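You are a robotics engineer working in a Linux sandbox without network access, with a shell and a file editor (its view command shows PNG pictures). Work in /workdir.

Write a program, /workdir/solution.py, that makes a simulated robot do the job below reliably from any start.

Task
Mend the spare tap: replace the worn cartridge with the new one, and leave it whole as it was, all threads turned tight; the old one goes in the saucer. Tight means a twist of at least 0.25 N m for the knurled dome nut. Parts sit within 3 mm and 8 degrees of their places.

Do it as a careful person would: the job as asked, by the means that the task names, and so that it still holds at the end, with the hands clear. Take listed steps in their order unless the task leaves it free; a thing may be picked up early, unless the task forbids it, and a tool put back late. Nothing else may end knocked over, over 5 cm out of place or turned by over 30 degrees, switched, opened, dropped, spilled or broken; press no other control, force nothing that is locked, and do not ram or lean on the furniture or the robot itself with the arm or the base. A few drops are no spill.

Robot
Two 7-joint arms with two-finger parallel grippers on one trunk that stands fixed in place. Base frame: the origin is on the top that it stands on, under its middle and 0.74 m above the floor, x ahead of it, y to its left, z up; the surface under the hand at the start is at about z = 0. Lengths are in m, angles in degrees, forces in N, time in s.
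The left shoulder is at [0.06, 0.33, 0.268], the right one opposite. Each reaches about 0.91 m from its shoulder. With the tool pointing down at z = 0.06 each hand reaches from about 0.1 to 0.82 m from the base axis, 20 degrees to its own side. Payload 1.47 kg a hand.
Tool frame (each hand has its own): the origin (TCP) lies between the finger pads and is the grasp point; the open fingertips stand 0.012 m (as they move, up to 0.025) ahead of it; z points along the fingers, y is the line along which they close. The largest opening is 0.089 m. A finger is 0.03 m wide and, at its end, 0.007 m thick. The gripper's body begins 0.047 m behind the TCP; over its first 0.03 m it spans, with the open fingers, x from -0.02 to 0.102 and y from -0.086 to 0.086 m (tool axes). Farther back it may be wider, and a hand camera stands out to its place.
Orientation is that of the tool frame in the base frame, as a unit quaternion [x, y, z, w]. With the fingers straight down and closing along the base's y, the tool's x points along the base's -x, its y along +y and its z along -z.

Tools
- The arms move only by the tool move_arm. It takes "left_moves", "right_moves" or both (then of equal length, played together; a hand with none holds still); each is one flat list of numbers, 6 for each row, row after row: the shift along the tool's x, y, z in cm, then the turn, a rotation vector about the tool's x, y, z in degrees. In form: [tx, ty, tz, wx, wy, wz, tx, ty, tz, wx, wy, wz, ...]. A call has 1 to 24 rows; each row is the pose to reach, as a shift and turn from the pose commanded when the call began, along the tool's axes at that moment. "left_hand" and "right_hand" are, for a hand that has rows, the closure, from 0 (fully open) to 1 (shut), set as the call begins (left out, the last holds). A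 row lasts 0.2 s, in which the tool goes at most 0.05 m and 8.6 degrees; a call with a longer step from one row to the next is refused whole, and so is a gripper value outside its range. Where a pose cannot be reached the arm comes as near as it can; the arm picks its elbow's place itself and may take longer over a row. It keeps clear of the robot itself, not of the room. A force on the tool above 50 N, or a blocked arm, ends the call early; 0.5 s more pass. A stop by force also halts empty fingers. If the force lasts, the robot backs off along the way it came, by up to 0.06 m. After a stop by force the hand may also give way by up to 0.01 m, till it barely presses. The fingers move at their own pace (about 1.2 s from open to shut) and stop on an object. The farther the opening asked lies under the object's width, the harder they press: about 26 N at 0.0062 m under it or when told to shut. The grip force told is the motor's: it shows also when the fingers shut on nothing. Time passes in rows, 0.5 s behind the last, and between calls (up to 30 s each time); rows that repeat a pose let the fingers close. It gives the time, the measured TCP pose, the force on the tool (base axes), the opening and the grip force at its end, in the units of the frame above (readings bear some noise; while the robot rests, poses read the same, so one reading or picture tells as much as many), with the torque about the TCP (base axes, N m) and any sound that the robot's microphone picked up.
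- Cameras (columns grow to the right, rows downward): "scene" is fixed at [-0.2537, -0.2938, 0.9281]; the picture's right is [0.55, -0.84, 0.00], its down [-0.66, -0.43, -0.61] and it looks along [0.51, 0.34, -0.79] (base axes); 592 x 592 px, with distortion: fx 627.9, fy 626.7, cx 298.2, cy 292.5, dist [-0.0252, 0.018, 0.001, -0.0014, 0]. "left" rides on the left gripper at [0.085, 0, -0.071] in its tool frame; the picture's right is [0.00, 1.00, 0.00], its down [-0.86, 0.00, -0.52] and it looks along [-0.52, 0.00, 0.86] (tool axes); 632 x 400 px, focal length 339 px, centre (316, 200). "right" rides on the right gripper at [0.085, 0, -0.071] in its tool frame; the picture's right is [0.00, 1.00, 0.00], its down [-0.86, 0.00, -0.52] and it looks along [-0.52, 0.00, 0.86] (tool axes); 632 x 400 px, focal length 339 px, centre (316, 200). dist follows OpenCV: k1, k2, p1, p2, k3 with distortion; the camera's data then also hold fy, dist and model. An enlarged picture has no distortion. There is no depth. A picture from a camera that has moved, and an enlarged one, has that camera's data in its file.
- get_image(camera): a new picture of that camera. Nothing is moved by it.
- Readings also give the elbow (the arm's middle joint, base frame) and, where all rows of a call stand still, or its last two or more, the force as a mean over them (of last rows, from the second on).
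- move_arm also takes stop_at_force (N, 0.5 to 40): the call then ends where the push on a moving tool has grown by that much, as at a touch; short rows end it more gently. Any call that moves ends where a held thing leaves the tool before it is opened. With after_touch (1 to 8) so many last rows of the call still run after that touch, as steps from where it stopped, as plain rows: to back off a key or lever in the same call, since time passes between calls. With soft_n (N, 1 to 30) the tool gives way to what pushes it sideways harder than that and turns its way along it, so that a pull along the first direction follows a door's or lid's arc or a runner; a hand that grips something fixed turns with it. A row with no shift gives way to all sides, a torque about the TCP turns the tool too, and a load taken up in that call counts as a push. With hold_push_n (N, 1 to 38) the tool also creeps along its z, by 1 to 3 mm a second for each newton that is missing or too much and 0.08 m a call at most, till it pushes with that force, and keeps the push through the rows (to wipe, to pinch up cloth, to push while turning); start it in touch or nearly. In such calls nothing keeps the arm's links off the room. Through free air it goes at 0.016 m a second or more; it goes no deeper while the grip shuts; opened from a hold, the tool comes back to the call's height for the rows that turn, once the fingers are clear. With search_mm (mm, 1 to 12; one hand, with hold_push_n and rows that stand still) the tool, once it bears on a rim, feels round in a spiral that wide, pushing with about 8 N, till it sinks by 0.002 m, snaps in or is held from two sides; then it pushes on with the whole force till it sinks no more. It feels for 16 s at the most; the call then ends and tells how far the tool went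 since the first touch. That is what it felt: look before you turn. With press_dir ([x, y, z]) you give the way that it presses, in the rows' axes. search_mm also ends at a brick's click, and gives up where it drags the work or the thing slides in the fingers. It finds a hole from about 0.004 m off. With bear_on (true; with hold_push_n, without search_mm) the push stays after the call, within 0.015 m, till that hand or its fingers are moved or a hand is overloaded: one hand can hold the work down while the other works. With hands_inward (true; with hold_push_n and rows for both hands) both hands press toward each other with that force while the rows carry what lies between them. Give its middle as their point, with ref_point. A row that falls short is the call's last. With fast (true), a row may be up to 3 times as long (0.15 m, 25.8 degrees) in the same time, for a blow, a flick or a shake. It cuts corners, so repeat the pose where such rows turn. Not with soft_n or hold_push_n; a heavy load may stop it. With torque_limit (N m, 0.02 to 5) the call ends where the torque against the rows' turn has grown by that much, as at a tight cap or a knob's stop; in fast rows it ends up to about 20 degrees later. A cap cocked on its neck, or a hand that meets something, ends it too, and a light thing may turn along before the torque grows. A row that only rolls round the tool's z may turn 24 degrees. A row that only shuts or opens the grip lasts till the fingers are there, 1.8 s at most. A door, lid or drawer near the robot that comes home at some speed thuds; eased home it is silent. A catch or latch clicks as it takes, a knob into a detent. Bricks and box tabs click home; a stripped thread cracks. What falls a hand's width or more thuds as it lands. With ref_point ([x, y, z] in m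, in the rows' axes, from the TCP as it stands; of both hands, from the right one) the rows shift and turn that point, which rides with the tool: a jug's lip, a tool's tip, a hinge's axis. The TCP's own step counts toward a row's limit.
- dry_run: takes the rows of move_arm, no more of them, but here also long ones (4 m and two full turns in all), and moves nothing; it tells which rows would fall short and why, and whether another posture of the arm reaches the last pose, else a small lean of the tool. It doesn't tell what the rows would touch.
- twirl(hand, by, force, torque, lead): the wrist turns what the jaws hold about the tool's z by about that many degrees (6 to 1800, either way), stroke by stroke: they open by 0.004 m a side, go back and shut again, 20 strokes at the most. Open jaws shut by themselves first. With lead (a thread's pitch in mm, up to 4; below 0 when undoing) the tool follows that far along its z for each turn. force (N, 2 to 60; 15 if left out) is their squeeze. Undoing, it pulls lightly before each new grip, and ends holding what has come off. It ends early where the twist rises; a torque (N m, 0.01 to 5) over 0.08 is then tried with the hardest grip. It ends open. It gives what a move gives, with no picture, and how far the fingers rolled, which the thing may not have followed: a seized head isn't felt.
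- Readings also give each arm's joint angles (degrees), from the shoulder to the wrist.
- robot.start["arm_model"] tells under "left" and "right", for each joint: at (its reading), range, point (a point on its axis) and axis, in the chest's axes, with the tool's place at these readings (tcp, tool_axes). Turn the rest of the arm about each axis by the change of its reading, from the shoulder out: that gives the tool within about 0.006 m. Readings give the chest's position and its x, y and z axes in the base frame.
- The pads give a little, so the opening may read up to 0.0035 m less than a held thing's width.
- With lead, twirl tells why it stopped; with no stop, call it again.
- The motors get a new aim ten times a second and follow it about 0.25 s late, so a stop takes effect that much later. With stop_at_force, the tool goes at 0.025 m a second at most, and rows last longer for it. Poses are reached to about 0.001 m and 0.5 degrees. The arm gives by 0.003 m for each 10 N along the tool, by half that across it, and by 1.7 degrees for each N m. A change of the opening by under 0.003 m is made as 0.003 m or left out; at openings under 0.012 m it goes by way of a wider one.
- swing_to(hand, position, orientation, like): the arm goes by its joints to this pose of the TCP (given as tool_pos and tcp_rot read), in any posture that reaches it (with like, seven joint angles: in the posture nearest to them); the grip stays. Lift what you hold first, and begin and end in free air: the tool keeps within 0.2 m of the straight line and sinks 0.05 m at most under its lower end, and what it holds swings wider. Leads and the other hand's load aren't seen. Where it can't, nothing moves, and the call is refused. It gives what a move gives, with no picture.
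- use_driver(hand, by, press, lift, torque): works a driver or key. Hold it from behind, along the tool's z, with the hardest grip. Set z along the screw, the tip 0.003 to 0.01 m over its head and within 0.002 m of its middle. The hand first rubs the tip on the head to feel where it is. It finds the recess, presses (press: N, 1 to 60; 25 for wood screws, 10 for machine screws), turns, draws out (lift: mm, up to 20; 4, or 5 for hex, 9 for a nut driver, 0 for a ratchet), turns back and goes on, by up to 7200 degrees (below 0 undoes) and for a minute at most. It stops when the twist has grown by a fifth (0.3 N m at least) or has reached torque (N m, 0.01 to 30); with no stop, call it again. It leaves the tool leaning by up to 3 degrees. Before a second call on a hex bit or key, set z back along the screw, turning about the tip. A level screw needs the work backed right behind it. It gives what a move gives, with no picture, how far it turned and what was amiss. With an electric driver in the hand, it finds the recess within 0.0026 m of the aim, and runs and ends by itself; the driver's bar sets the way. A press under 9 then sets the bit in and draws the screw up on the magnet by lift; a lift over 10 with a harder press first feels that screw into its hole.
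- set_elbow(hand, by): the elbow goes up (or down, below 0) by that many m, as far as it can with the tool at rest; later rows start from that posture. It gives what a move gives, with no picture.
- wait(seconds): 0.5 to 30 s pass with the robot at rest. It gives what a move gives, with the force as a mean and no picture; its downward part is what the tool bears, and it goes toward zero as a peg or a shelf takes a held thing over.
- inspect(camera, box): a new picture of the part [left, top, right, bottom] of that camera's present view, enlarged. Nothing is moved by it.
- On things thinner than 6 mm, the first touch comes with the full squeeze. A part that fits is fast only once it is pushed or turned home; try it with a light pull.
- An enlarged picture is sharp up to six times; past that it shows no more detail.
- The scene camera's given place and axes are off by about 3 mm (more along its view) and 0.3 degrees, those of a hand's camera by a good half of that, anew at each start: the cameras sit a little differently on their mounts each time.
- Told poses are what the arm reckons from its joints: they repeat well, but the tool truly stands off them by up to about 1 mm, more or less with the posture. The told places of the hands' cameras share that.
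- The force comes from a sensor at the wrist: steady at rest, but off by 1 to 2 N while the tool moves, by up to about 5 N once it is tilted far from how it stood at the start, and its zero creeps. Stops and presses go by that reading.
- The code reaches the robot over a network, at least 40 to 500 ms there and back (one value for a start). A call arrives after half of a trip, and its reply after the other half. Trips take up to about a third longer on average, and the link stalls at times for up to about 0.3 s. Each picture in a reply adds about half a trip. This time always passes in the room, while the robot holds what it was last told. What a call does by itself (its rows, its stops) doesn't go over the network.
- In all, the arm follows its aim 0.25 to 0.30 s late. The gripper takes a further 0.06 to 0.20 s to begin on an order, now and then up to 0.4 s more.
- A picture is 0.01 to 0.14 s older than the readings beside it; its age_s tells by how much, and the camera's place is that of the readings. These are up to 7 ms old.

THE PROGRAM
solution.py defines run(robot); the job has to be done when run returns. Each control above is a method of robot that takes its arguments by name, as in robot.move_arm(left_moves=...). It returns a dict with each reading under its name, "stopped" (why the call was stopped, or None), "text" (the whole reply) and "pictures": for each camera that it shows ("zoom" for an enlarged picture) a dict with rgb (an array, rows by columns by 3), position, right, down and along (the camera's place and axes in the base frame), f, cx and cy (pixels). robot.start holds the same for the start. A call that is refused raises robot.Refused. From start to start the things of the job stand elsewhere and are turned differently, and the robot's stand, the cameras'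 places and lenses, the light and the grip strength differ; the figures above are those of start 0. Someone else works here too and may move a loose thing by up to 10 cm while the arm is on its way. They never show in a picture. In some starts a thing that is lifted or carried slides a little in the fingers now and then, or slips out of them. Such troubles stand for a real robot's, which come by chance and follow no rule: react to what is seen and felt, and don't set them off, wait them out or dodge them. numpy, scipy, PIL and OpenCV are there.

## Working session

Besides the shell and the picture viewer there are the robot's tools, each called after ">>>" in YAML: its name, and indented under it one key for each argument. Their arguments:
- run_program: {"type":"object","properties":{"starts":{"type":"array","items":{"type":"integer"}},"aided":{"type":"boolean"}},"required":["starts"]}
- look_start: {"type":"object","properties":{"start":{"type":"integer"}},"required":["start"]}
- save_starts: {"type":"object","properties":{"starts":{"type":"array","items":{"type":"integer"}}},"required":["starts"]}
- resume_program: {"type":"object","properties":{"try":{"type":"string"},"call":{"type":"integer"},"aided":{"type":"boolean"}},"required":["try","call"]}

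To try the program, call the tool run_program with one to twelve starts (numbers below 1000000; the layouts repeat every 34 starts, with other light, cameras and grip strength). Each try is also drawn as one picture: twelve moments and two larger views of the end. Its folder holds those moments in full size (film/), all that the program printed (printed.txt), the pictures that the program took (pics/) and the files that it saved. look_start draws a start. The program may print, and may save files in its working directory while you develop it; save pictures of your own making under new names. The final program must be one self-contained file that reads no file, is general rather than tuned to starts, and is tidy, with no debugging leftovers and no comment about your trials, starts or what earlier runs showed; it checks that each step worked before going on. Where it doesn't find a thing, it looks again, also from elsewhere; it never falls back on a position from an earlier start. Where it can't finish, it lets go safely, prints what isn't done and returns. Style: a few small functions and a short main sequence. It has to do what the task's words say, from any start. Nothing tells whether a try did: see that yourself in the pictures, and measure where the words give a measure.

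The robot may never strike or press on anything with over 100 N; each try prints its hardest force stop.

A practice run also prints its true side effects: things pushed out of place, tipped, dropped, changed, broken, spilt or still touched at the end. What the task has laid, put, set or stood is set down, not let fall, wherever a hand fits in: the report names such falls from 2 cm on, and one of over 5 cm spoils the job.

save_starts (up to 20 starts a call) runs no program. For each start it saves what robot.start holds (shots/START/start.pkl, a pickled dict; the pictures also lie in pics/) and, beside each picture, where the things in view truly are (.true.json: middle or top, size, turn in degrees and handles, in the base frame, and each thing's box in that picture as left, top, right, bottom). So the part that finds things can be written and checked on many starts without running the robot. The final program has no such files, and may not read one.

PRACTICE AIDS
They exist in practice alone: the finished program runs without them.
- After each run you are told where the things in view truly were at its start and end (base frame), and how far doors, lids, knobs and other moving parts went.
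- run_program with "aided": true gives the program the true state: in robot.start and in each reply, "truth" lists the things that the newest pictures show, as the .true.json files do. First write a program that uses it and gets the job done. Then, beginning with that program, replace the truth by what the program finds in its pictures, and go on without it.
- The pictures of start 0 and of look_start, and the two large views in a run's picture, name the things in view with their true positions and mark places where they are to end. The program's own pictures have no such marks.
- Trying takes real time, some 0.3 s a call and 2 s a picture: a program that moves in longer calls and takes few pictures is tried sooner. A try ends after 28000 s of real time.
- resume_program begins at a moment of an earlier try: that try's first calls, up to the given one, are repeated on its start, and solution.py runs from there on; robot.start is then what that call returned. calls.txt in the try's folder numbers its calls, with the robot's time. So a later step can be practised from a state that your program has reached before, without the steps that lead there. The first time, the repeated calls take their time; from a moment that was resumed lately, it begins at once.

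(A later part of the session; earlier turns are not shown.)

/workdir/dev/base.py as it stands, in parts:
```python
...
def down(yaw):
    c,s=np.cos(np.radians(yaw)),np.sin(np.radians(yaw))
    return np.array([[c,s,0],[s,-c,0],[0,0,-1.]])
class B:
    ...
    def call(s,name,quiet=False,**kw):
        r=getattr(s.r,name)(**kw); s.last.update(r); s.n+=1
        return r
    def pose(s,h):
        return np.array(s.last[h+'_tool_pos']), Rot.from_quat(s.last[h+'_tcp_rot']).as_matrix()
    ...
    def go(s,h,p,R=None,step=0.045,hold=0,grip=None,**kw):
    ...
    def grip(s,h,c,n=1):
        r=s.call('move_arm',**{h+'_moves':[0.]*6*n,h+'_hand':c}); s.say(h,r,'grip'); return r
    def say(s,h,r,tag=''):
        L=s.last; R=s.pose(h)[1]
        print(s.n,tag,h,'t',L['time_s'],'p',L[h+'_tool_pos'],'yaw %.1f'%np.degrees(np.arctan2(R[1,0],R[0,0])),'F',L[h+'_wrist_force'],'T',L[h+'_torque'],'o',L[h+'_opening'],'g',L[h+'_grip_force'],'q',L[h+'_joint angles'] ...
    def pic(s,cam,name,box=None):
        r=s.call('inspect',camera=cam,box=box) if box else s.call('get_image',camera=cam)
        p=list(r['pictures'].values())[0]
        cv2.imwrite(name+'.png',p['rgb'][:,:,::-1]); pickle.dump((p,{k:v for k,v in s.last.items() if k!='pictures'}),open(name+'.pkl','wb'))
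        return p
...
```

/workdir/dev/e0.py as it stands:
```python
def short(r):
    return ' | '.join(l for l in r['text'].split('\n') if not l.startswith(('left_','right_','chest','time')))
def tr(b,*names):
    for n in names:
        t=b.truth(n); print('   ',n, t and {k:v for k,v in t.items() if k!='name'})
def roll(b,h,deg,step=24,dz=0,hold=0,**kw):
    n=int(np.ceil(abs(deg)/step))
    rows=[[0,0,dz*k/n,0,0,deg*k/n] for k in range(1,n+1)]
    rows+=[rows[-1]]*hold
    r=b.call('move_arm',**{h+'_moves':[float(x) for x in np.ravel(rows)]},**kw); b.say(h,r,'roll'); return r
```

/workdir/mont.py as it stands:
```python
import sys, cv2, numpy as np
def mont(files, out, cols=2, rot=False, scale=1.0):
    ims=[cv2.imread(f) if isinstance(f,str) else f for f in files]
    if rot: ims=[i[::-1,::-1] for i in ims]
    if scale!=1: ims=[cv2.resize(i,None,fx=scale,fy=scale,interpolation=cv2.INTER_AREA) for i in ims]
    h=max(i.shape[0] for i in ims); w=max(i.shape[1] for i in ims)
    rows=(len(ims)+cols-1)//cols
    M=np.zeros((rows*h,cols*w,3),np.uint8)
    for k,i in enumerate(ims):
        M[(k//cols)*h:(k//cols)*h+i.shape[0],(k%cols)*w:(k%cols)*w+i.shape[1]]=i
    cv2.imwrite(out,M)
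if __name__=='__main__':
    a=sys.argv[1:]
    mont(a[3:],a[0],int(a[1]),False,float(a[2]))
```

```bash
cd /workdir/runs/$(ls /workdir/runs | tail -1); cut -c1-220 printed.txt | head -24; python3 /workdir/mont.py /workdir/pics/a.png 3 0.8 a0.png a1.png a2.png a3.png a5.png a4.png
```

```text
1 roll right t 30.2 p [0.1698, 0.0801, 0.137] yaw -79.9 F [0.2, 0.4, 0.1] T [-0.07, 0.03, 0.01] o 0.0888 g 0.1 q [50.6, -1.6, 24.5, 134.9, 0.6, 46.3, 154.6] 
2 grip right t 32.3 p [0.1701, 0.0802, 0.137] yaw -79.8 F [0.4, 0.2, 0.0] T [-0.04, 0.01, -0.1] o 0.052 g 26.1 q [50.6, -1.6, 24.4, 134.8, 0.5, 46.3, 154.4] 
3 roll right t 33.3 p [0.1701, 0.0802, 0.137] yaw -78.0 F [0.4, 0.1, -0.1] T [0.05, 0.12, -0.06] o 0.052 g 25.0 q [50.6, -1.6, 24.4, 134.9, 0.6, 46.3, 152.6] 
4 roll right t 34.3 p [0.17, 0.0801, 0.137] yaw -76.0 F [-0.1, 0.4, -0.2] T [-0.06, -0.14, -0.03] o 0.052 g 25.1 q [50.6, -1.6, 24.4, 134.9, 0.6, 46.2, 150.6] 
5 roll right t 35.3 p [0.17, 0.0801, 0.137] yaw -74.0 F [0.0, -0.1, -0.1] T [0.02, 0.0, -0.04] o 0.052 g 24.8 q [50.6, -1.6, 24.4, 134.9, 0.7, 46.2, 148.5] 
6 roll right t 36.3 p [0.17, 0.0801, 0.137] yaw -72.0 F [0.2, 0.3, -0.2] T [-0.08, -0.08, -0.04] o 0.052 g 25.5 q [50.6, -1.6, 24.4, 134.9, 0.7, 46.2, 146.5] 
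7 roll right t 39.5 p [0.1706, 0.0801, 0.1383] yaw -139.8 F [0.1, -1.1, 3.2] T [-0.04, 0.09, 0.04] o 0.052 g 24.9 q [52.2, -1.6, 22.8, 134.6, 0.7, 46.7, -145.8] 
right joints allow a turn about the tool's z of: [320.0, -30.0]
8 grip right t 40.7 p [0.1704, 0.08, 0.1371] yaw -139.8 F [0.2, 0.1, -0.2] T [-0.01, 0.03, 0.0] o 0.0665 g 0.2 q [52.1, -1.5, 22.8, 134.6, 0.6, 46.5, -145.8] 
9 roll right t 43.9 p [0.1699, 0.0799, 0.1375] yaw -80.0 F [0.2, 0.2, -0.2] T [-0.03, 0.03, 0.01] o 0.0665 g 0.1 q [44.8, -1.7, 30.3, 134.8, 0.7, 46.4, 154.6] 
11 grip right t 46.6 p [0.1699, 0.0801, 0.1384] yaw -79.9 F [-0.2, -0.1, 0.1] T [-0.01, -0.04, 0.05] o 0.0512 g 25.8 q [44.8, -1.9, 30.3, 134.7, 0.8, 46.6, 154.2] 
12 roll right t 49.8 p [0.1702, 0.0801, 0.1395] yaw -139.8 F [0.2, -0.8, 2.6] T [-0.1, 0.04, -0.01] o 0.0512 g 25.5 q [48.3, -1.9, 26.6, 134.7, 1.1, 46.8, -146.2] 
right joints allow a turn about the tool's z of: [320.0, -30.0]
13 grip right t 51.0 p [0.1701, 0.0797, 0.1385] yaw -139.8 F [0.1, 0.0, -0.3] T [0.0, 0.02, 0.01] o 0.0655 g 0.1 q [48.3, -1.8, 26.6, 134.7, 1.1, 46.6, -146.1] 
14 roll right t 54.2 p [0.1702, 0.0798, 0.1381] yaw -80.0 F [-0.2, 0.3, -0.3] T [-0.05, -0.03, 0.0] o 0.0655 g 0.1 q [40.9, -1.9, 34.0, 134.8, 1.2, 46.5, 154.1] 
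16 grip right t 56.9 p [0.17, 0.0801, 0.1401] yaw -79.7 F [-0.2, 0.1, -0.1] T [-0.02, 0.0, 0.01] o 0.0516 g 25.2 q [40.9, -2.2, 34.0, 134.6, 1.4, 46.9, 153.6] 
17 roll right t 60.1 p [0.1704, 0.0801, 0.1412] yaw -139.5 F [-0.9, -2.0, 4.8] T [-0.07, 0.02, -0.03] o 0.0516 g 25.4 q [46.0, -2.1, 28.9, 134.4, 1.2, 47.3, -146.5] 
right joints allow a turn about the tool's z of: [320.0, -30.0]
18 grip right t 61.7 p [0.1704, 0.08, 0.1411] yaw -139.3 F [-0.1, 0.2, -0.2] T [-0.03, -0.01, 0.01] o 0.066 g 0.0 q [45.9, -2.1, 28.9, 134.4, 1.2, 47.3, -146.6] 
19 roll right t 65.0 p [0.1704, 0.08, 0.1392] yaw -80.0 F [0.0, 0.4, -0.3] T [-0.04, -0.01, 0.0] o 0.066 g 0.1 q [38.2, -2.0, 36.6, 134.5, 1.6, 47.0, 153.8] 
21 grip right t 67.7 p [0.1701, 0.0798, 0.1411] yaw -80.0 F [0.2, -0.1, 0.1] T [0.01, 0.02, 0.0] o 0.052 g 25.1 q [38.2, -2.3, 36.6, 134.5, 1.7, 47.2, 153.7] 
22 roll right t 70.9 p [0.1701, 0.0801, 0.1419] yaw -139.5 F [-0.4, -0.5, 2.8] T [-0.07, -0.02, -0.02] o 0.052 g 25.2 q [44.4, -2.1, 30.5, 134.3, 1.4, 47.4, -146.5] 
right joints allow a turn about the tool's z of: [320.0, -30.0]
    knurled dome nut {'centre': [0.17, 0.08, 0.133], 'size': [0.051, 0.051, 0.029], 'yaw': 32.0, 'tilt': 0, 'foot_top_z': [0.118, 0.147]}
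```

View /workdir/pics/a.png

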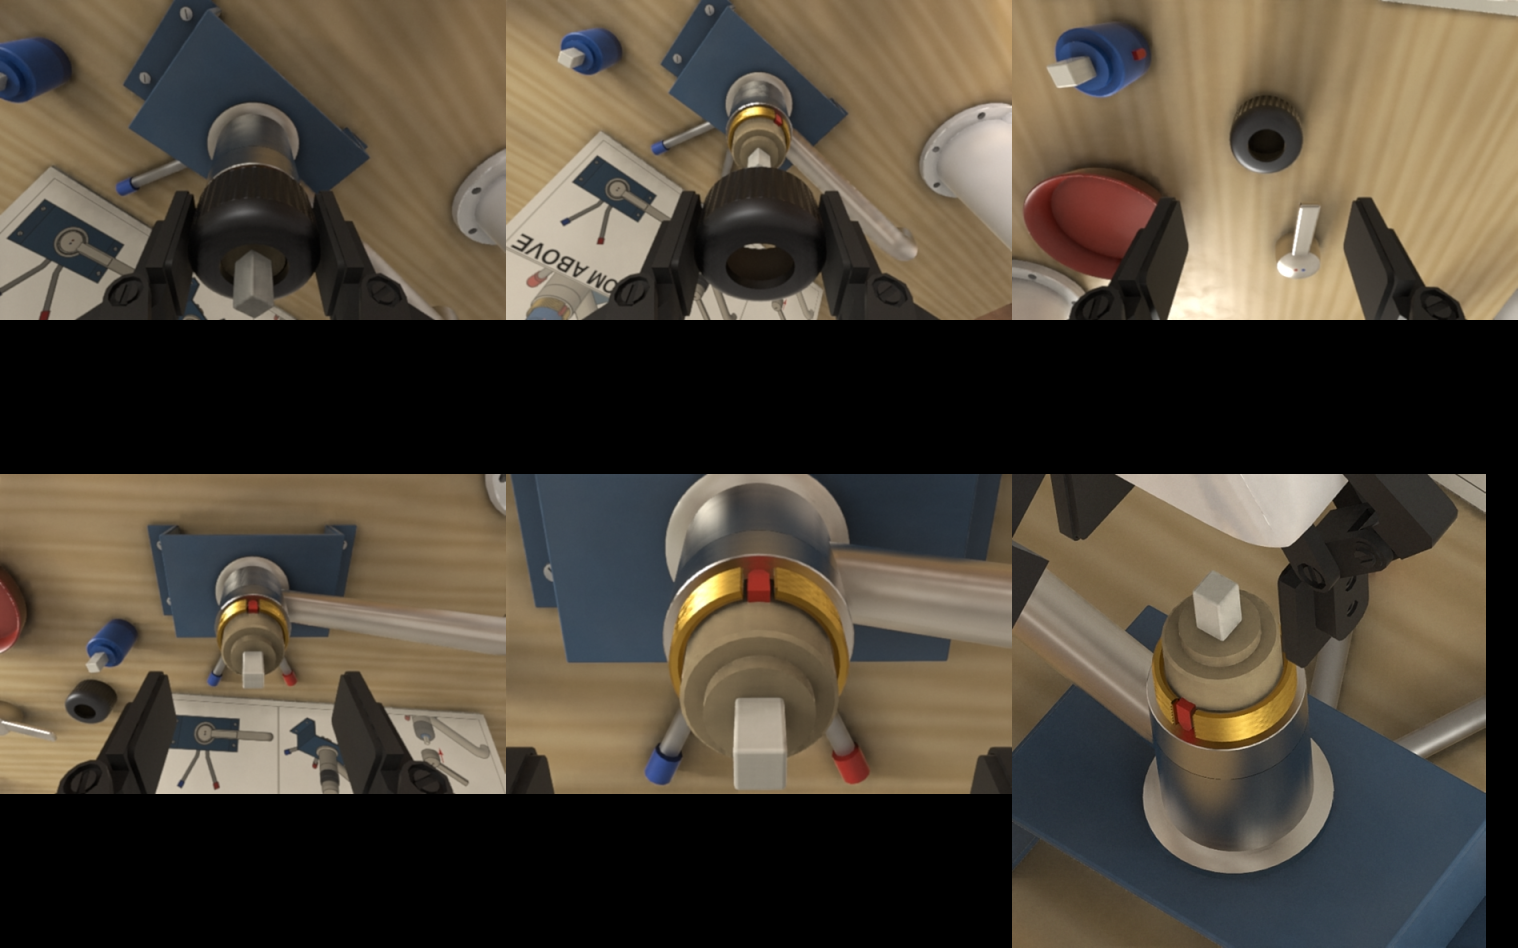

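```bash
cd /workdir; tail -4 runs/007_start0/calls.txt; cat > dev/e1.py <<'EOF'
def run(robot):
    b=B(robot); h='right'
    b.go(h,[0.17,0.08,0.175],down(180),grip=0.7)
    b.go(h,[0.17,0.08,0.170],down(180))
    b.grip(h,1.0); b.pic(h,'a0',[216,170,416,296])
    for z in (0.172,0.175,0.18): b.go(h,[0.17,0.08,z],down(180),hold=1)
    b.go(h,[0.17,0.08,0.225],down(180),step=0.01); tr(b,'worn cartridge')
    b.go(h,[0.19,-0.21,0.225],down(180)); b.pic(h,'a1');tr(b,'worn cartridge')
    b.go(h,[0.19,-0.21,0.09],down(180))
    b.go(h,[0.19,-0.21,0.06],down(180),stop_at_force=3)
    b.grip(h,0.6)
    b.go(h,[0.19,-0.21,0.25],down(180)); 
    b.go(h,[0.17,0.08,0.25],down(180)); 
    b.go(h,[0.17,0.08,0.17],down(180)); b.pic(h,'a2',[216,120,416,246]); b.pic('scene','a3',[220,300,290,370])
    b.go(h,[0.17,0.08,0.25],down(180)); 
    b.go(h,[0.2365,-0.064,0.25],down(6)); 
    b.go(h,[0.2365,-0.064,0.073],down(6)); b.pic(h,'a4'); tr(b,'new cartridge')
    b.grip(h,1.0)
    b.go(h,[0.2365,-0.064,0.23],down(6)); b.pic(h,'a5',[216,170,416,296]); tr(b,'new cartridge')
    b.go(h,[0.17,0.08,0.23],down(90));
    b.go(h,[0.17,0.08,0.21],down(180)); b.pic(h,'a6'); tr(b,'new cartridge')
    r=b.go(h,[0.17,0.08,0.165],down(180),stop_at_force=4); print(short(r)); b.pic(h,'a7'); tr(b,'new cartridge')
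EOF
cat dev/base.py dev/e0.py dev/e1.py > solution.py
```

```text
51 89.3 s move_arm
52 89.4 s get_image
53 89.5 s inspect
54 89.6 s inspect
```

>>> resume_program:
  try: "runs/007_start0"
  call: 51
  aided: true

```text
start 0: the program ran to its end; ended at 128 s after 30 calls; force stops 0; side effects: tap cartridge is still touched; picture: runs/008_start0/film.png
truly, at the start (base frame, m): new cartridge middle [0.238, -0.064, 0.033], turned 96.0 degrees; knurled dome nut middle [0.17, 0.08, 0.128], turned -90.0 degrees; tap handle middle [0.17, 0.115, 0.165], turned -90.0 degrees; scrap tray top [0.19, -0.21, 0.004], turned -90.0 degrees; leaflet middle [0.439, 0.171, 0.133], turned -95.0 degrees
truly, at the end (base frame, m): new cartridge middle [0.168, 0.08, 0.13], turned -90.0 degrees; knurled dome nut middle [0.33, -0.12, 0.015], turned -99.0 degrees; tap handle middle [0.361, -0.217, 0.021], turned -90.0 degrees; worn cartridge middle [0.19, -0.21, 0.037], turned -90.0 degrees; scrap tray top [0.19, -0.21, 0.004], turned -90.0 degrees; leaflet middle [0.439, 0.171, 0.133], turned -95.0 degrees; saucer middle [0.19, -0.21, 0.012], turned -90.0 degrees
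03, -0.05, 0.0] o 0.0352 g 0.0 q [148.9, -24.9, -64.7, 122.1, -23.9, 71.1, -85.2] 
16 go right t 109.0 p [0.1695, 0.0801, 0.1697] yaw -179.5 F [-0.1, 0.0, 0.2] T [0.0, -0.03, 0.02] o 0.0352 g 0.1 q [155.2, -20.4, -76.4, 131.0, -23.8, 56.4, -87.0] 
19 go right t 110.3 p [0.1694, 0.0801, 0.2507] yaw 180.0 F [-0.7, 0.1, -0.1] T [0.0, -0.09, 0.01] o 0.0352 g 0.1 q [148.0, -25.7, -63.7, 122.8, -24.5, 70.3, -84.9] 
20 go right t 115.3 p [0.2368, -0.0644, 0.2501] yaw 5.8 F [-0.5, 0.2, -0.1] T [-0.02, -0.08, -0.01] o 0.0352 g 0.2 q [89.9, -35.2, -27.9, 141.0, -16.3, 71.7, 66.0] 
21 go right t 116.7 p [0.2365, -0.0648, 0.0735] yaw 5.7 F [-0.4, 0.0, -0.1] T [0.01, -0.07, 0.0] o 0.0352 g 0.0 q [94.2, -14.8, -40.6, 158.2, -16.9, 34.7, 62.9] 
    new cartridge {'centre': [0.238, -0.064, 0.033], 'size': [0.035, 0.038, 0.065], 'yaw': 96.0, 'tilt': 0, 'foot_top_z': [0.0, 0.065]}
23 grip right t 118.2 p [0.2364, -0.0645, 0.0725] yaw 6.2 F [-0.3, 0.0, 0.0] T [0.02, -0.06, 0.01] o 0.01 g 25.6 q [94.2, -14.7, -40.6, 158.4, -16.9, 34.1, 62.4] 
24 go right t 119.6 p [0.2356, -0.0642, 0.2298] yaw 5.7 F [-0.5, 0.1, -0.6] T [-0.02, -0.06, 0.01] o 0.01 g 25.8 q [91.2, -34.6, -29.7, 143.6, -17.6, 68.7, 67.0] 
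    new cartridge {'centre': [0.238, -0.064, 0.19], 'size': [0.035, 0.038, 0.065], 'yaw': 96.0, 'tilt': 0, 'foot_top_z': [0.158, 0.223]}
26 go right t 122.7 p [0.1704, 0.0807, 0.2311] yaw 90.0 F [-0.2, 0.1, -0.4] T [-0.03, -0.04, 0.01] o 0.01 g 26.2 q [119.3, -11.7, -41.7, 125.8, -9.0, 63.0, -7.8] 
27 go right t 125.7 p [0.1705, 0.0794, 0.2092] yaw 179.8 F [-0.3, 0.1, -0.8] T [-0.01, -0.05, 0.0] o 0.01 g 25.7 q [132.0, -13.0, -54.2, 128.1, -12.2, 60.2, -95.1] 
    new cartridge {'centre': [0.168, 0.08, 0.166], 'size': [0.035, 0.038, 0.065], 'yaw': -90.0, 'tilt': 0, 'foot_top_z': [0.134, 0.199]}
29 go right t 128.3 p [0.1703, 0.0801, 0.1724] yaw -179.8 F [-0.2, -0.2, 0.4] T [-0.05, -0.09, 0.01] o 0.01 g 25.5 q [132.1, -8.3, -55.9, 131.6, -8.6, 53.4, -98.5] STOP stopped in row 1 (right hand): the force on the tool changed by as much as was asked; the commanded pose now lies on the row's line, as far along as the tool got
right joints allow a turn about the tool's z of: [270.0, -110.0] | stopped in row 1 (right hand): the force on the tool changed by as much as was asked; the commanded pose now lies on the row's line, as far along as the tool got
    new cartridge {'centre': [0.168, 0.08, 0.13], 'size': [0.035, 0.038, 0.065], 'yaw': -90.0, 'tilt': 0, 'foot_top_z': [0.097, 0.162]}
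```

```bash
cd /workdir/runs/$(ls /workdir/runs | tail -1); cut -c1-170 printed.txt | head -20; python3 /workdir/mont.py /workdir/pics/a.png 4 0.7 a0.png a1.png a2.png a3.png a4.png a5.png a6.png a7.png
```

```text
1 go right t 90.4 p [0.1703, 0.0804, 0.1746] yaw -180.0 F [-0.2, 0.1, 0.1] T [-0.01, -0.04, 0.01] o 0.0268 g 0.1 q [41.7, -5.5, 32.7, 131.3, 3.5, 53.5, -107.7] 
2 go right t 91.2 p [0.1702, 0.0792, 0.1702] yaw -180.0 F [0.1, 0.0, -0.1] T [0.01, 0.01, 0.01] o 0.0268 g 0.2 q [41.7, -5.5, 32.6, 132.2, 4.1, 52.3, -108.3] 
3 grip right t 92.6 p [0.1703, 0.0791, 0.1701] yaw -180.0 F [0.2, 0.0, 0.1] T [0.0, 0.02, 0.02] o 0.01 g 26.1 q [41.7, -5.5, 32.6, 132.2, 4.1, 52.3, -108.3] 
5 go right t 93.7 p [0.1696, 0.0802, 0.1718] yaw -180.0 F [0.1, 0.0, -0.5] T [-0.01, 0.01, 0.01] o 0.01 g 26.1 q [41.8, -5.3, 32.8, 131.6, 3.4, 53.1, -107.6] 
6 go right t 94.7 p [0.1702, 0.0801, 0.1753] yaw -180.0 F [0.1, -0.7, -0.9] T [-0.07, -0.01, 0.0] o 0.01 g 25.6 q [41.7, -5.8, 32.5, 131.5, 4.1, 53.4, -108.3] 
7 go right t 95.7 p [0.17, 0.0798, 0.18] yaw 180.0 F [-0.2, -0.7, -0.7] T [-0.05, 0.03, 0.01] o 0.01 g 25.8 q [41.8, -6.5, 32.6, 131.4, 4.2, 53.9, -108.3] 
8 go right t 97.3 p [0.1701, 0.0809, 0.2259] yaw -180.0 F [-0.1, 0.1, -0.2] T [-0.01, -0.02, 0.0] o 0.01 g 26.2 q [41.8, -9.4, 31.7, 125.9, 5.3, 62.4, -109.3] 
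    worn cartridge {'centre': [0.169, 0.081, 0.185], 'size': [0.035, 0.038, 0.065], 'yaw': -90.0, 'tilt': 0, 'foot_top_z': [0.153, 0.218]}
9 go right t 99.3 p [0.1888, -0.2102, 0.2231] yaw -179.8 F [0.3, 0.2, -0.5] T [-0.03, 0.04, 0.0] o 0.01 g 26.2 q [38.1, -67.0, 3.3, 163.3, 3.1, 83.8, -141.1] 
    worn cartridge {'centre': [0.188, -0.211, 0.183], 'size': [0.035, 0.038, 0.065], 'yaw': -90.0, 'tilt': 0, 'foot_top_z': [0.15, 0.215]}
11 go right t 101.7 p [0.1905, -0.2097, 0.0909] yaw 180.0 F [-0.4, 0.0, -0.3] T [0.0, -0.05, 0.0] o 0.01 g 26.2 q [89.9, -91.0, -61.6, 177.5, -61.6, 92.2, -92.4] 
12 go right t 103.2 p [0.1907, -0.2097, 0.0769] yaw 180.0 F [-0.6, 0.0, 0.9] T [-0.05, 0.03, 0.01] o 0.01 g 25.8 q [88.2, -89.1, -65.9, 178.7, -65.8, 89.7, -93.0] STOP st
13 grip right t 104.7 p [0.1908, -0.2097, 0.0768] yaw 179.5 F [0.0, 0.0, -0.1] T [0.01, -0.01, 0.01] o 0.0352 g 0.0 q [88.1, -89.0, -65.9, 178.7, -65.7, 89.6, -92.6] 
14 go right t 106.0 p [0.1888, -0.2102, 0.2494] yaw 180.0 F [-0.3, 0.2, 0.0] T [-0.04, -0.04, 0.0] o 0.0352 g 0.1 q [104.6, -84.2, -30.9, 155.3, -32.3, 105.2, -88.3] 
15 go right t 108.0 p [0.1698, 0.0798, 0.2498] yaw 179.9 F [-0.3, 0.3, -0.1] T [-0.03, -0.05, 0.0] o 0.0352 g 0.0 q [148.9, -24.9, -64.7, 122.1, -23.9, 71.1, -85.2] 
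16 go right t 109.0 p [0.1695, 0.0801, 0.1697] yaw -179.5 F [-0.1, 0.0, 0.2] T [0.0, -0.03, 0.02] o 0.0352 g 0.1 q [155.2, -20.4, -76.4, 131.0, -23.8, 56.4, -87.0] 
19 go right t 110.3 p [0.1694, 0.0801, 0.2507] yaw 180.0 F [-0.7, 0.1, -0.1] T [0.0, -0.09, 0.01] o 0.0352 g 0.1 q [148.0, -25.7, -63.7, 122.8, -24.5, 70.3, -84.9] 
20 go right t 115.3 p [0.2368, -0.0644, 0.2501] yaw 5.8 F [-0.5, 0.2, -0.1] T [-0.02, -0.08, -0.01] o 0.0352 g 0.2 q [89.9, -35.2, -27.9, 141.0, -16.3, 71.7, 66.0] 
21 go right t 116.7 p [0.2365, -0.0648, 0.0735] yaw 5.7 F [-0.4, 0.0, -0.1] T [0.01, -0.07, 0.0] o 0.0352 g 0.0 q [94.2, -14.8, -40.6, 158.2, -16.9, 34.7, 62.9] 
    new cartridge {'centre': [0.238, -0.064, 0.033], 'size': [0.035, 0.038, 0.065], 'yaw': 96.0, 'tilt': 0, 'foot_top_z': [0.0, 0.065]}
```

View /workdir/pics/a.png

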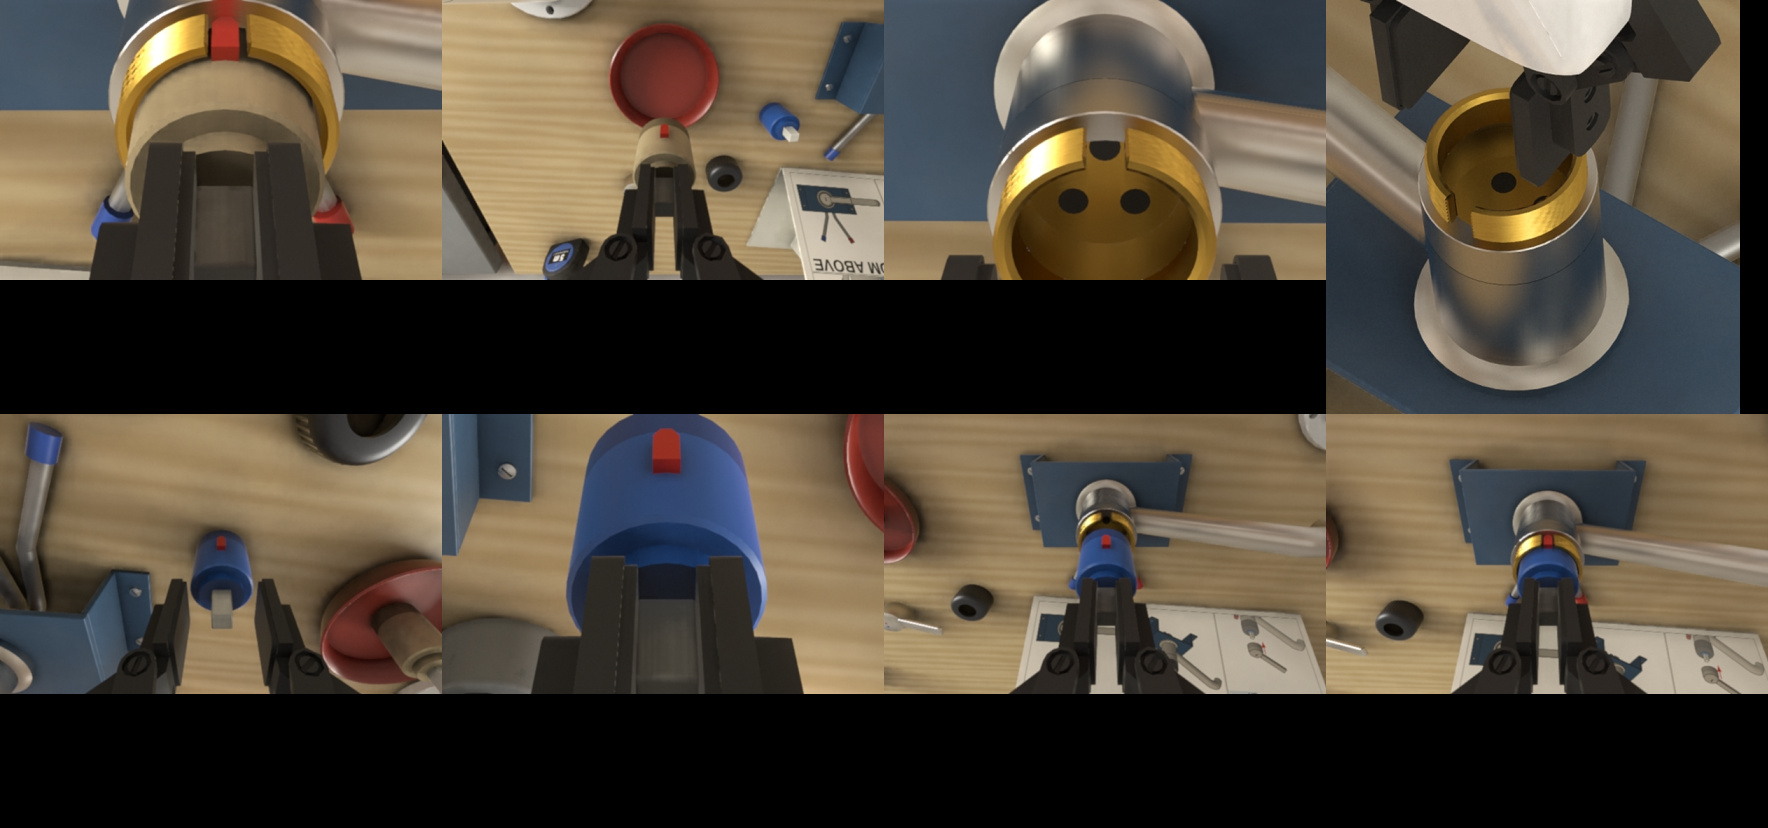

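```bash
cd /workdir; tail -2 runs/008_start0/calls.txt; cat > dev/e1.py <<'EOF'
def run(robot):
    b=B(robot); h='right'
    b.grip(h,0.7)
    b.go(h,[0.17,0.08,0.25],down(180))
    b.go(h,[0.33,-0.12,0.25],down(90),grip=0.1)
    b.go(h,[0.33,-0.12,0.024],down(90))
    b.grip(h,1.0)
    b.go(h,[0.33,-0.12,0.22],down(90))
    b.go(h,[0.17,0.08,0.22],down(120))
    b.go(h,[0.17,0.08,0.195],down(220));  b.pic(h,'a0'); tr(b,'knurled dome nut')
    r=b.go(h,[0.17,0.08,0.13],down(220),stop_at_force=4);tr(b,'knurled dome nut')
    for k in range(6):
        r=b.call('move_arm',right_moves=[0,0,0.15,0,0,0]);b.say(h,r,'press')
        r=roll(b,h,300,torque_limit=0.2); print(short(r)); b.pic(h,'a1'); tr(b,'knurled dome nut')
        if r['stopped']: break
        b.grip(h,0.26)
        r=roll(b,h,-300)
        b.grip(h,1)
    for k in range(8):
        r=roll(b,h,2,step=2,hold=2)
        if abs(r['right_torque'][2])>0.6: break
    b.pic(h,'a1'); tr(b,'knurled dome nut','new cartridge')
    b.grip(h,0.1)
    b.go(h,[0.17,0.08,0.25])
    b.go(h,[0.361,-0.252,0.25],down(90))
    b.go(h,[0.361,-0.252,0.024],down(90)); b.pic(h,'a2')
    b.grip(h,1.0)
    b.go(h,[0.361,-0.252,0.22],down(90))
    b.go(h,[0.17,0.08,0.22],down(90))
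    b.go(h,[0.17,0.08,0.195],down(90)); b.pic(h,'a3'); tr(b,'tap handle')
    r=b.go(h,[0.17,0.08,0.15],down(90),stop_at_force=4); print(short(r)); b.pic(h,'a4'); tr(b,'tap handle')
    r=b.go(h,[0.17,0.08,0.15],down(90),stop_at_force=20); print(short(r)); b.pic(h,'a5'); tr(b,'tap handle')
    b.grip(h,0.1)
    b.go(h,[0.17,0.08,0.25]); b.pic('scene','a6',[210,290,300,380]); tr(b,'tap handle')
EOF
cat dev/base.py dev/e0.py dev/e1.py > solution.py
```

```text
80 128.3 s move_arm
81 128.4 s get_image
```

>>> resume_program:
  try: "runs/008_start0"
  call: 80
  aided: true

```text
start 0: the program ran to its end; ended at 225 s after 63 calls; force stops 0; side effects: none; picture: runs/009_start0/film.png
truly, at the start (base frame, m): new cartridge middle [0.238, -0.064, 0.033], turned 96.0 degrees; knurled dome nut middle [0.17, 0.08, 0.128], turned -90.0 degrees; tap handle middle [0.17, 0.115, 0.165], turned -90.0 degrees; scrap tray top [0.19, -0.21, 0.004], turned -90.0 degrees; leaflet middle [0.439, 0.171, 0.133], turned -95.0 degrees
truly, at the end (base frame, m): knurled dome nut middle [0.17, 0.08, 0.128], turned 75.0 degrees; tap handle middle [0.169, 0.114, 0.166], turned -89.0 degrees; worn cartridge middle [0.19, -0.21, 0.037], turned -90.0 degrees; scrap tray top [0.19, -0.21, 0.004], turned -90.0 degrees; leaflet middle [0.439, 0.171, 0.133], turned -95.0 degrees; saucer middle [0.19, -0.21, 0.012], turned -90.0 degrees
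6.0 q [61.2, -3.7, -48.5, 161.4, -7.8, 21.1, -69.7] 
53 go right t 216.0 p [0.3608, -0.2517, 0.2193] yaw 89.8 F [-0.1, -0.1, -0.6] T [0.0, -0.02, 0.01] o 0.0424 g 25.8 q [52.1, -37.2, -32.2, 146.2, -20.6, 68.1, -56.4] 
54 go right t 218.5 p [0.1693, 0.0802, 0.2216] yaw 90.2 F [-0.1, -0.3, -1.0] T [0.03, -0.02, 0.0] o 0.0424 g 25.9 q [73.3, -8.1, 1.6, 127.0, 0.5, 61.0, -15.6] 
55 go right t 219.3 p [0.1707, 0.0793, 0.1946] yaw 89.7 F [-0.1, -0.2, -1.0] T [0.01, -0.01, 0.0] o 0.0424 g 25.4 q [73.0, -6.4, 1.9, 129.8, 0.0, 56.7, -14.9] 
    tap handle {'centre': [0.171, 0.114, 0.191], 'size': [0.112, 0.042, 0.042], 'yaw': -90.0, 'tilt': 0, 'foot_top_z': [0.17, 0.212]}
57 go right t 220.8 p [0.1703, 0.0798, 0.1857] yaw 89.7 F [-0.3, -1.2, 0.7] T [0.04, 0.02, 0.01] o 0.0424 g 25.4 q [72.8, -5.6, 2.2, 130.5, 0.1, 55.2, -14.8] STOP stopped in row 1 (right hand): the force on the tool changed by as much as was asked; the commanded pose now lies on the row's line, as far along as the tool got
right joints allow a turn about the tool's z of: [190.0, -160.0] | stopped in row 1 (right hand): the force on the tool changed by as much as was asked; the commanded pose now lies on the row's line, as far along as the tool got
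    tap handle {'centre': [0.17, 0.115, 0.182], 'size': [0.112, 0.042, 0.042], 'yaw': -90.0, 'tilt': 0, 'foot_top_z': [0.161, 0.203]}
59 go right t 222.2 p [0.1699, 0.0796, 0.1831] yaw 90.2 F [-0.4, -0.1, -1.0] T [0.0, -0.06, 0.01] o 0.0424 g 26.2 q [72.6, -5.4, 2.4, 130.7, 0.1, 54.9, -15.3] STOP stopped in row 1 (right hand): the force on the tool changed by as much as was asked; the commanded pose now lies on the row's line, as far along as the tool got
right joints allow a turn about the tool's z of: [190.0, -160.0] | stopped in row 1 (right hand): the force on the tool changed by as much as was asked; the commanded pose now lies on the row's line, as far along as the tool got
    tap handle {'centre': [0.17, 0.116, 0.178], 'size': [0.112, 0.042, 0.042], 'yaw': -90.0, 'tilt': 4, 'foot_top_z': [0.153, 0.203]}
61 grip right t 223.8 p [0.1706, 0.0795, 0.1844] yaw 90.2 F [-0.2, -0.2, 0.4] T [0.04, -0.03, 0.01] o 0.08 g 0.2 q [72.5, -5.6, 2.4, 130.7, 0.1, 55.0, -15.4] 
62 go right t 224.8 p [0.1693, 0.0799, 0.2503] yaw 90.2 F [-0.4, 0.0, 0.4] T [0.01, -0.04, 0.01] o 0.08 g 0.0 q [71.9, -9.5, 3.1, 123.5, 0.4, 65.9, -15.5] 
    tap handle {'centre': [0.169, 0.114, 0.166], 'size': [0.112, 0.042, 0.042], 'yaw': -89.0, 'tilt': 0, 'foot_top_z': [0.145, 0.187]}
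```

```bash
cd /workdir/runs/$(ls /workdir/runs | tail -1); sed -e 's/ q \[.*\] / /' printed.txt | cut -c1-230 | tail -n +8 | head -48
```

```text
8 go right t 146.1 p [0.169, 0.0809, 0.1945] yaw -140.3 F [-0.3, 0.2, -0.9] T [-0.02, -0.05, 0.0] o 0.052 g 25.1 
    knurled dome nut {'centre': [0.167, 0.08, 0.184], 'size': [0.051, 0.051, 0.029], 'yaw': 31.0, 'tilt': 0, 'foot_top_z': [0.17, 0.199]}
10 go right t 149.1 p [0.1703, 0.0806, 0.1484] yaw -140.0 F [-0.2, -0.1, 0.2] T [-0.02, -0.04, -0.02] o 0.0512 g 24.5 STOP stopped in row 2 (right hand): the force on the tool changed by as much as was asked; the commanded pose no
    knurled dome nut {'centre': [0.17, 0.08, 0.137], 'size': [0.051, 0.051, 0.029], 'yaw': 38.0, 'tilt': 0, 'foot_top_z': [0.123, 0.152]}
11 press right t 149.9 p [0.1699, 0.0803, 0.1471] yaw -140.0 F [2.4, 0.9, 0.0] T [0.0, -0.1, 0.01] o 0.0512 g 24.1 
12 roll right t 153.1 p [0.1699, 0.0803, 0.1465] yaw -79.6 F [0.3, 0.7, -0.9] T [-0.01, 0.0, 0.01] o 0.0512 g 24.2 
right joints allow a turn about the tool's z of: [10.0, -330.0]
    knurled dome nut {'centre': [0.17, 0.08, 0.135], 'size': [0.051, 0.051, 0.029], 'yaw': 99.0, 'tilt': 1, 'foot_top_z': [0.12, 0.15]}
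14 grip right t 154.5 p [0.17, 0.0803, 0.1465] yaw -80.2 F [-0.3, 0.0, 0.0] T [-0.01, -0.04, 0.0] o 0.0655 g 0.0 
15 roll right t 157.8 p [0.1698, 0.0798, 0.1466] yaw -139.8 F [-0.4, 0.3, -0.1] T [-0.05, -0.07, 0.0] o 0.0655 g 0.0 
16 grip right t 159.7 p [0.1697, 0.0797, 0.1467] yaw -139.8 F [-0.3, -0.1, 0.0] T [-0.01, -0.05, 0.0] o 0.052 g 25.7 
17 press right t 160.5 p [0.1697, 0.0797, 0.1467] yaw -139.8 F [-0.7, -2.5, 4.9] T [-0.08, -0.04, 0.01] o 0.052 g 25.1 
18 roll right t 163.7 p [0.1702, 0.0795, 0.1455] yaw -80.3 F [2.3, -1.6, 2.1] T [0.02, -0.05, 0.05] o 0.052 g 25.6 
right joints allow a turn about the tool's z of: [10.0, -330.0]
    knurled dome nut {'centre': [0.17, 0.08, 0.132], 'size': [0.051, 0.051, 0.029], 'yaw': 158.0, 'tilt': 0, 'foot_top_z': [0.117, 0.146]}
20 grip right t 165.0 p [0.1692, 0.0794, 0.1449] yaw -80.0 F [-0.3, 0.0, -0.2] T [-0.01, -0.04, 0.01] o 0.0665 g 0.1 
21 roll right t 168.3 p [0.1702, 0.08, 0.1451] yaw -139.9 F [-0.3, 0.1, 0.2] T [0.0, -0.06, 0.01] o 0.0665 g 0.2 
22 grip right t 170.0 p [0.1698, 0.0795, 0.1446] yaw -139.8 F [-0.3, -0.1, -0.1] T [0.0, -0.03, 0.0] o 0.0516 g 25.5 
23 press right t 170.8 p [0.1698, 0.0795, 0.1446] yaw -139.8 F [-0.7, -1.2, 2.4] T [-0.03, -0.05, 0.0] o 0.0516 g 25.3 
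24 roll right t 174.0 p [0.1705, 0.0795, 0.1434] yaw -80.3 F [1.9, -1.8, 1.4] T [0.08, -0.01, -0.01] o 0.0516 g 25.8 
right joints allow a turn about the tool's z of: [20.0, -330.0]
    knurled dome nut {'centre': [0.17, 0.08, 0.13], 'size': [0.051, 0.051, 0.029], 'yaw': -142.0, 'tilt': 0, 'foot_top_z': [0.116, 0.145]}
26 grip right t 175.3 p [0.1698, 0.0802, 0.1433] yaw -79.9 F [-0.1, -0.3, -0.2] T [0.04, -0.02, 0.0] o 0.066 g 0.0 
27 roll right t 178.5 p [0.1695, 0.0798, 0.1438] yaw -139.8 F [-0.4, -0.1, 0.1] T [0.03, -0.06, 0.0] o 0.066 g 0.0 
28 grip right t 180.4 p [0.1698, 0.0794, 0.144] yaw -139.9 F [-0.4, 0.0, 0.2] T [-0.01, 0.0, 0.05] o 0.0512 g 24.7 
29 press right t 181.2 p [0.1698, 0.0794, 0.144] yaw -139.9 F [-0.9, -2.3, 4.5] T [-0.05, -0.08, 0.04] o 0.0512 g 25.6 
30 roll right t 184.4 p [0.1704, 0.0793, 0.1425] yaw -80.2 F [1.6, -2.4, 3.7] T [0.02, -0.07, 0.05] o 0.0512 g 25.8 
right joints allow a turn about the tool's z of: [20.0, -330.0]
    knurled dome nut {'centre': [0.17, 0.08, 0.129], 'size': [0.051, 0.051, 0.029], 'yaw': -82.0, 'tilt': 0, 'foot_top_z': [0.115, 0.144]}
32 grip right t 186.2 p [0.1704, 0.0793, 0.1425] yaw -80.3 F [-0.3, -0.2, -0.1] T [0.03, -0.05, 0.01] o 0.0655 g 0.1 
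33 roll right t 189.4 p [0.1695, 0.0799, 0.1421] yaw -139.5 F [-0.2, 0.0, 0.1] T [0.01, -0.03, 0.0] o 0.0655 g 0.1 
34 grip right t 191.1 p [0.1696, 0.0797, 0.142] yaw -139.9 F [-0.6, 0.1, 0.4] T [0.04, 0.11, 0.05] o 0.052 g 25.2 
35 press right t 191.9 p [0.1696, 0.0797, 0.142] yaw -139.9 F [-0.3, -1.1, 2.5] T [-0.01, -0.05, -0.04] o 0.052 g 25.0 
36 roll right t 194.6 p [0.1708, 0.0798, 0.14] yaw 7.8 F [4.5, 2.8, 0.2] T [0.22, -0.1, -0.17] o 0.0508 g 23.3 STOP stopped in row 11 (right hand): the torque grew by the amount asked; the commanded pose is now the measured one
right joints allow a turn about the tool's z of: [110.0, -240.0] | stopped in row 11 (right hand): the torque grew by the amount asked; the commanded pose is now the measured one
    knurled dome nut {'centre': [0.17, 0.08, 0.128], 'size': [0.051, 0.051, 0.029], 'yaw': 75.0, 'tilt': 0, 'foot_top_z': [0.114, 0.143]}
38 roll right t 195.9 p [0.1703, 0.0797, 0.1401] yaw 6.8 F [4.2, -0.2, 1.4] T [0.0, -0.23, 0.27] o 0.0512 g 23.4 
39 roll right t 197.1 p [0.1694, 0.0798, 0.1403] yaw 4.7 F [3.4, -0.7, 2.3] T [0.01, -0.13, 0.34] o 0.0512 g 24.2 
40 roll right t 198.3 p [0.1689, 0.0796, 0.1401] yaw 2.9 F [1.3, 3.9, 0.0] T [0.12, -0.03, 0.45] o 0.0516 g 24.6 
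41 roll right t 199.5 p [0.1684, 0.0796, 0.14] yaw 1.4 F [-0.5, 0.5, 0.9] T [-0.2, -0.02, 0.46] o 0.0516 g 25.2 
42 roll right t 200.7 p [0.1681, 0.0799, 0.14] yaw -0.7 F [-0.4, 0.3, 0.6] T [-0.17, -0.03, 0.47] o 0.052 g 25.3 
43 roll right t 201.9 p [0.1682, 0.0799, 0.14] yaw -2.8 F [-1.1, 3.4, 0.1] T [0.25, 0.0, 0.41] o 0.052 g 25.1 
44 roll right t 203.1 p [0.1684, 0.0801, 0.14] yaw -4.9 F [-1.0, 3.8, 0.1] T [0.09, 0.0, 0.43] o 0.052 g 25.6 
45 roll right t 204.3 p [0.1685, 0.0801, 0.14] yaw -7.0 F [-0.1, 0.2, 1.3] T [-0.28, -0.03, 0.22] o 0.052 g 26.0 
    knurled dome nut {'centre': [0.17, 0.08, 0.128], 'size': [0.051, 0.051, 0.029], 'yaw': 75.0, 'tilt': 0, 'foot_top_z': [0.114, 0.143]}
    new cartridge {'centre': [0.168, 0.08, 0.129], 'size': [0.035, 0.038, 0.065], 'yaw': -90.0, 'tilt': 0, 'foot_top_z': [0.097, 0.162]}
47 grip right t 205.8 p [0.1685, 0.0801, 0.1399] yaw -7.7 F [-0.4, 0.0, 0.3] T [0.0, -0.06, 0.0] o 0.0804 g 0.0 
48 go right t 207.0 p [0.1701, 0.079, 0.2506] yaw -7.7 F [-0.1, -0.2, -0.1] T [0.03, -0.02, 0.0] o 0.08 g 0.0 
```

```bash
cd /workdir; cat > dev/tri.py <<'EOF'
import pickle, numpy as np, cv2
def cam(s): return pickle.load(open(f'/workdir/shots/{s}/start.pkl','rb'))['pictures']['scene']
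def ray(p,u,v):
    K=np.array([[p['f'],0,p['cx']],[0,p.get('fy',p['f']),p['cy']],[0,0,1]])
    x,y=cv2.undistortPoints(np.array([[[u,v]]],float),K,np.array(p.get('dist',np.zeros(5))))[0,0]
    d=x*p['right']+y*p['down']+p['along']; return p['position'],d/np.linalg.norm(d)
def tri(obs):
    A=np.zeros((3,3));b=np.zeros(3);rs=[ray(cam(s),u,v) for s,u,v in obs]
    for o,d in rs:
        M=np.eye(3)-np.outer(d,d);A+=M;b+=M@o
    x=np.linalg.solve(A,b);return x.round(3),[round(float(np.linalg.norm(np.cross(x-o,d))),3) for o,d in rs]
if __name__=='__main__':
    print('pole base',tri([(0,225,447),(21,345,460),(2,281,430),(3,375,382),(6,352,432),(13,393,400)]))
    print('plate front',tri([(0,255,400),(21,335,413),(2,312,402),(3,338,367),(6,318,413),(13,345,378)]))
    print('rear disc',tri([(0,188,485),(21,361,522),(2,241,455),(3,405,405),(6,397,467),(13,445,420)]))
    print('ring',tri([(2,73,243),(11,84,47),(20,128,65),(23,219,183),(32,479,151),(33,122,154),(6,523,213),(3,557,42)]))
    print('head',tri([(24,392,85),(6,510,95),(2,85,85),(32,450,55),(23,222,40)]))
    print('leaflet0 TL,TR,BR,BL', [tri(o) for o in []])
EOF
python3 dev/tri.py
cat > dev/e1.py <<'EOF'
def dry(b,h,pts):
    p0,R0=b.pose(h); rows=[]
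    for p,R in pts:
        rows+=list(np.r_[R0.T@(np.array(p)-p0)*100,Rot.from_matrix(R0.T@R).as_rotvec(degrees=True)])
    t=time.time()
    r=b.r.dry_run(**{h+'_moves':[float(x) for x in rows]}); print(h,pts[-1][0],round(time.time()-t,2),r['text'], [k for k in r]); return r
def run(robot):
    b=B(robot)
    dry(b,'right',[([0.17,0.08,0.3],down(90)),([0.17,0.08,0.14],down(90))])
    dry(b,'right',[([0.103,-0.228,0.3],down(90)),([0.103,-0.228,0.07],down(90))])
    dry(b,'right',[([0.1,-0.1,0.3],down(-90)),([0.0,-0.0,0.3],down(-90))])
    dry(b,'left',[([0.25,0.0,0.3],down(90)),([0.103,-0.228,0.3],down(90)),([0.103,-0.228,0.07],down(90))])
    for h,p,y in [('right',[0.3,-0.55,0.4],-20),('left',[0.103,-0.2,0.3],70)]:
        try:
            r=b.call('swing_to',hand=h,position=p,orientation=list(Rot.from_matrix(down(y)).as_quat())); b.say(h,r,'swing'); print(short(r))
        except robot.Refused as e: print('refused',e)
    dry(b,'left',[([0.103,-0.228,0.3],down(70)),([0.103,-0.228,0.07],down(70))])
EOF
cat dev/base.py dev/e0.py dev/e1.py > solution.py
```

```text
pole base (array([-0.003, -0.005,  0.109]), [0.003, 0.009, 0.001, 0.008, 0.006, 0.011])
plate front (array([0.07 , 0.001, 0.111]), [0.008, 0.002, 0.006, 0.001, 0.005, 0.008])
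rear disc (array([-0.081, -0.002,  0.111]), [0.006, 0.003, 0.002, 0.005, 0.01, 0.004])
ring (array([-0.163, -0.001,  0.708]), [0.003, 0.003, 0.003, 0.002, 0.003, 0.002, 0.001, 0.004])
head (array([-0.124,  0.006,  0.816]), [0.017, 0.004, 0.011, 0.019, 0.01])
leaflet0 TL,TR,BR,BL []
```

>>> run_program:
  starts: [32]
  aided: true

```text
start 32: the program ran to its end; ended at 4 s after 7 calls; force stops 0; side effects: none; picture: runs/010_start32/film.png
truly, at the start (base frame, m): new cartridge middle [0.103, -0.228, 0.033], turned -48.0 degrees; knurled dome nut middle [0.17, 0.08, 0.128], turned -90.0 degrees; tap handle middle [0.17, 0.115, 0.165], turned -90.0 degrees; scrap tray top [0.202, -0.086, 0.004], turned 44.0 degrees; leaflet middle [0.456, 0.027, 0.133], turned -77.0 degrees; saucer middle [0.202, -0.086, 0.012], turned 44.0 degrees
truly, at the end (base frame, m): new cartridge middle [0.103, -0.228, 0.033], turned -48.0 degrees; knurled dome nut middle [0.17, 0.08, 0.128], turned -90.0 degrees; tap handle middle [0.17, 0.115, 0.165], turned -90.0 degrees; scrap tray top [0.202, -0.086, 0.004], turned 44.0 degrees; leaflet middle [0.456, 0.027, 0.133], turned -77.0 degrees
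right [0.17, 0.08, 0.14] 0.21 every row is in reach ['stopped', 'text', 'every row is in reach', 'truth', 'pictures']
right [0.103, -0.228, 0.07] 0.58 right hand would fall short: row 2 (row 2: the arm would meet the robot's body; short by 0.152 m and 0.0 degrees; no clear posture reaches the last pose from here; it does with the tool turned by [0.0, 15.0, 0.0] degrees about the base axes) ['stopped', 'text', 'right hand would fall short', 'truth', 'pictures']
right [0.0, -0.0, 0.3] 0.63 right hand would fall short: row 2 (row 2: the arm would meet the robot's body; short by 0.035 m and 0.0 degrees; no clear posture reaches the last pose from here) ['stopped', 'text', 'right hand would fall short', 'truth', 'pictures']
left [0.103, -0.228, 0.07] 0.6 left hand would fall short: row 2, 3 (row 2: joint 1, 7 at its end (1 is at the shoulder); short by 0.102 m and 0.0 degrees; no clear posture reaches the last pose from here; it does with the tool turned by [0.0, 15.0, 0.0] degrees about the base axes) ['stopped', 'text', 'left hand would fall short', 'truth', 'pictures']
1 swing right t 3.7 p [0.2998, -0.5501, 0.3997] yaw -19.9 F [0.1, 0.6, 0.1] T [-0.1, 0.02, 0.01] o 0.0887 g 0.2 q [-54.3, -27.8, 8.2, 114.5, 3.8, 93.1, -27.0] 

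refused it found no way there; nothing moved
left [0.103, -0.228, 0.07] 0.54 left hand would fall short: row 1, 2 (row 1: joint 1, 7 at its end (1 is at the shoulder); short by 0.106 m and 23.0 degrees; no clear posture reaches the last pose from here; it does with the tool turned by [-14.0, 5.0, 0.0] degrees about the base axes) ['stopped', 'text', 'left hand would fall short', 'truth', 'pictures']
```

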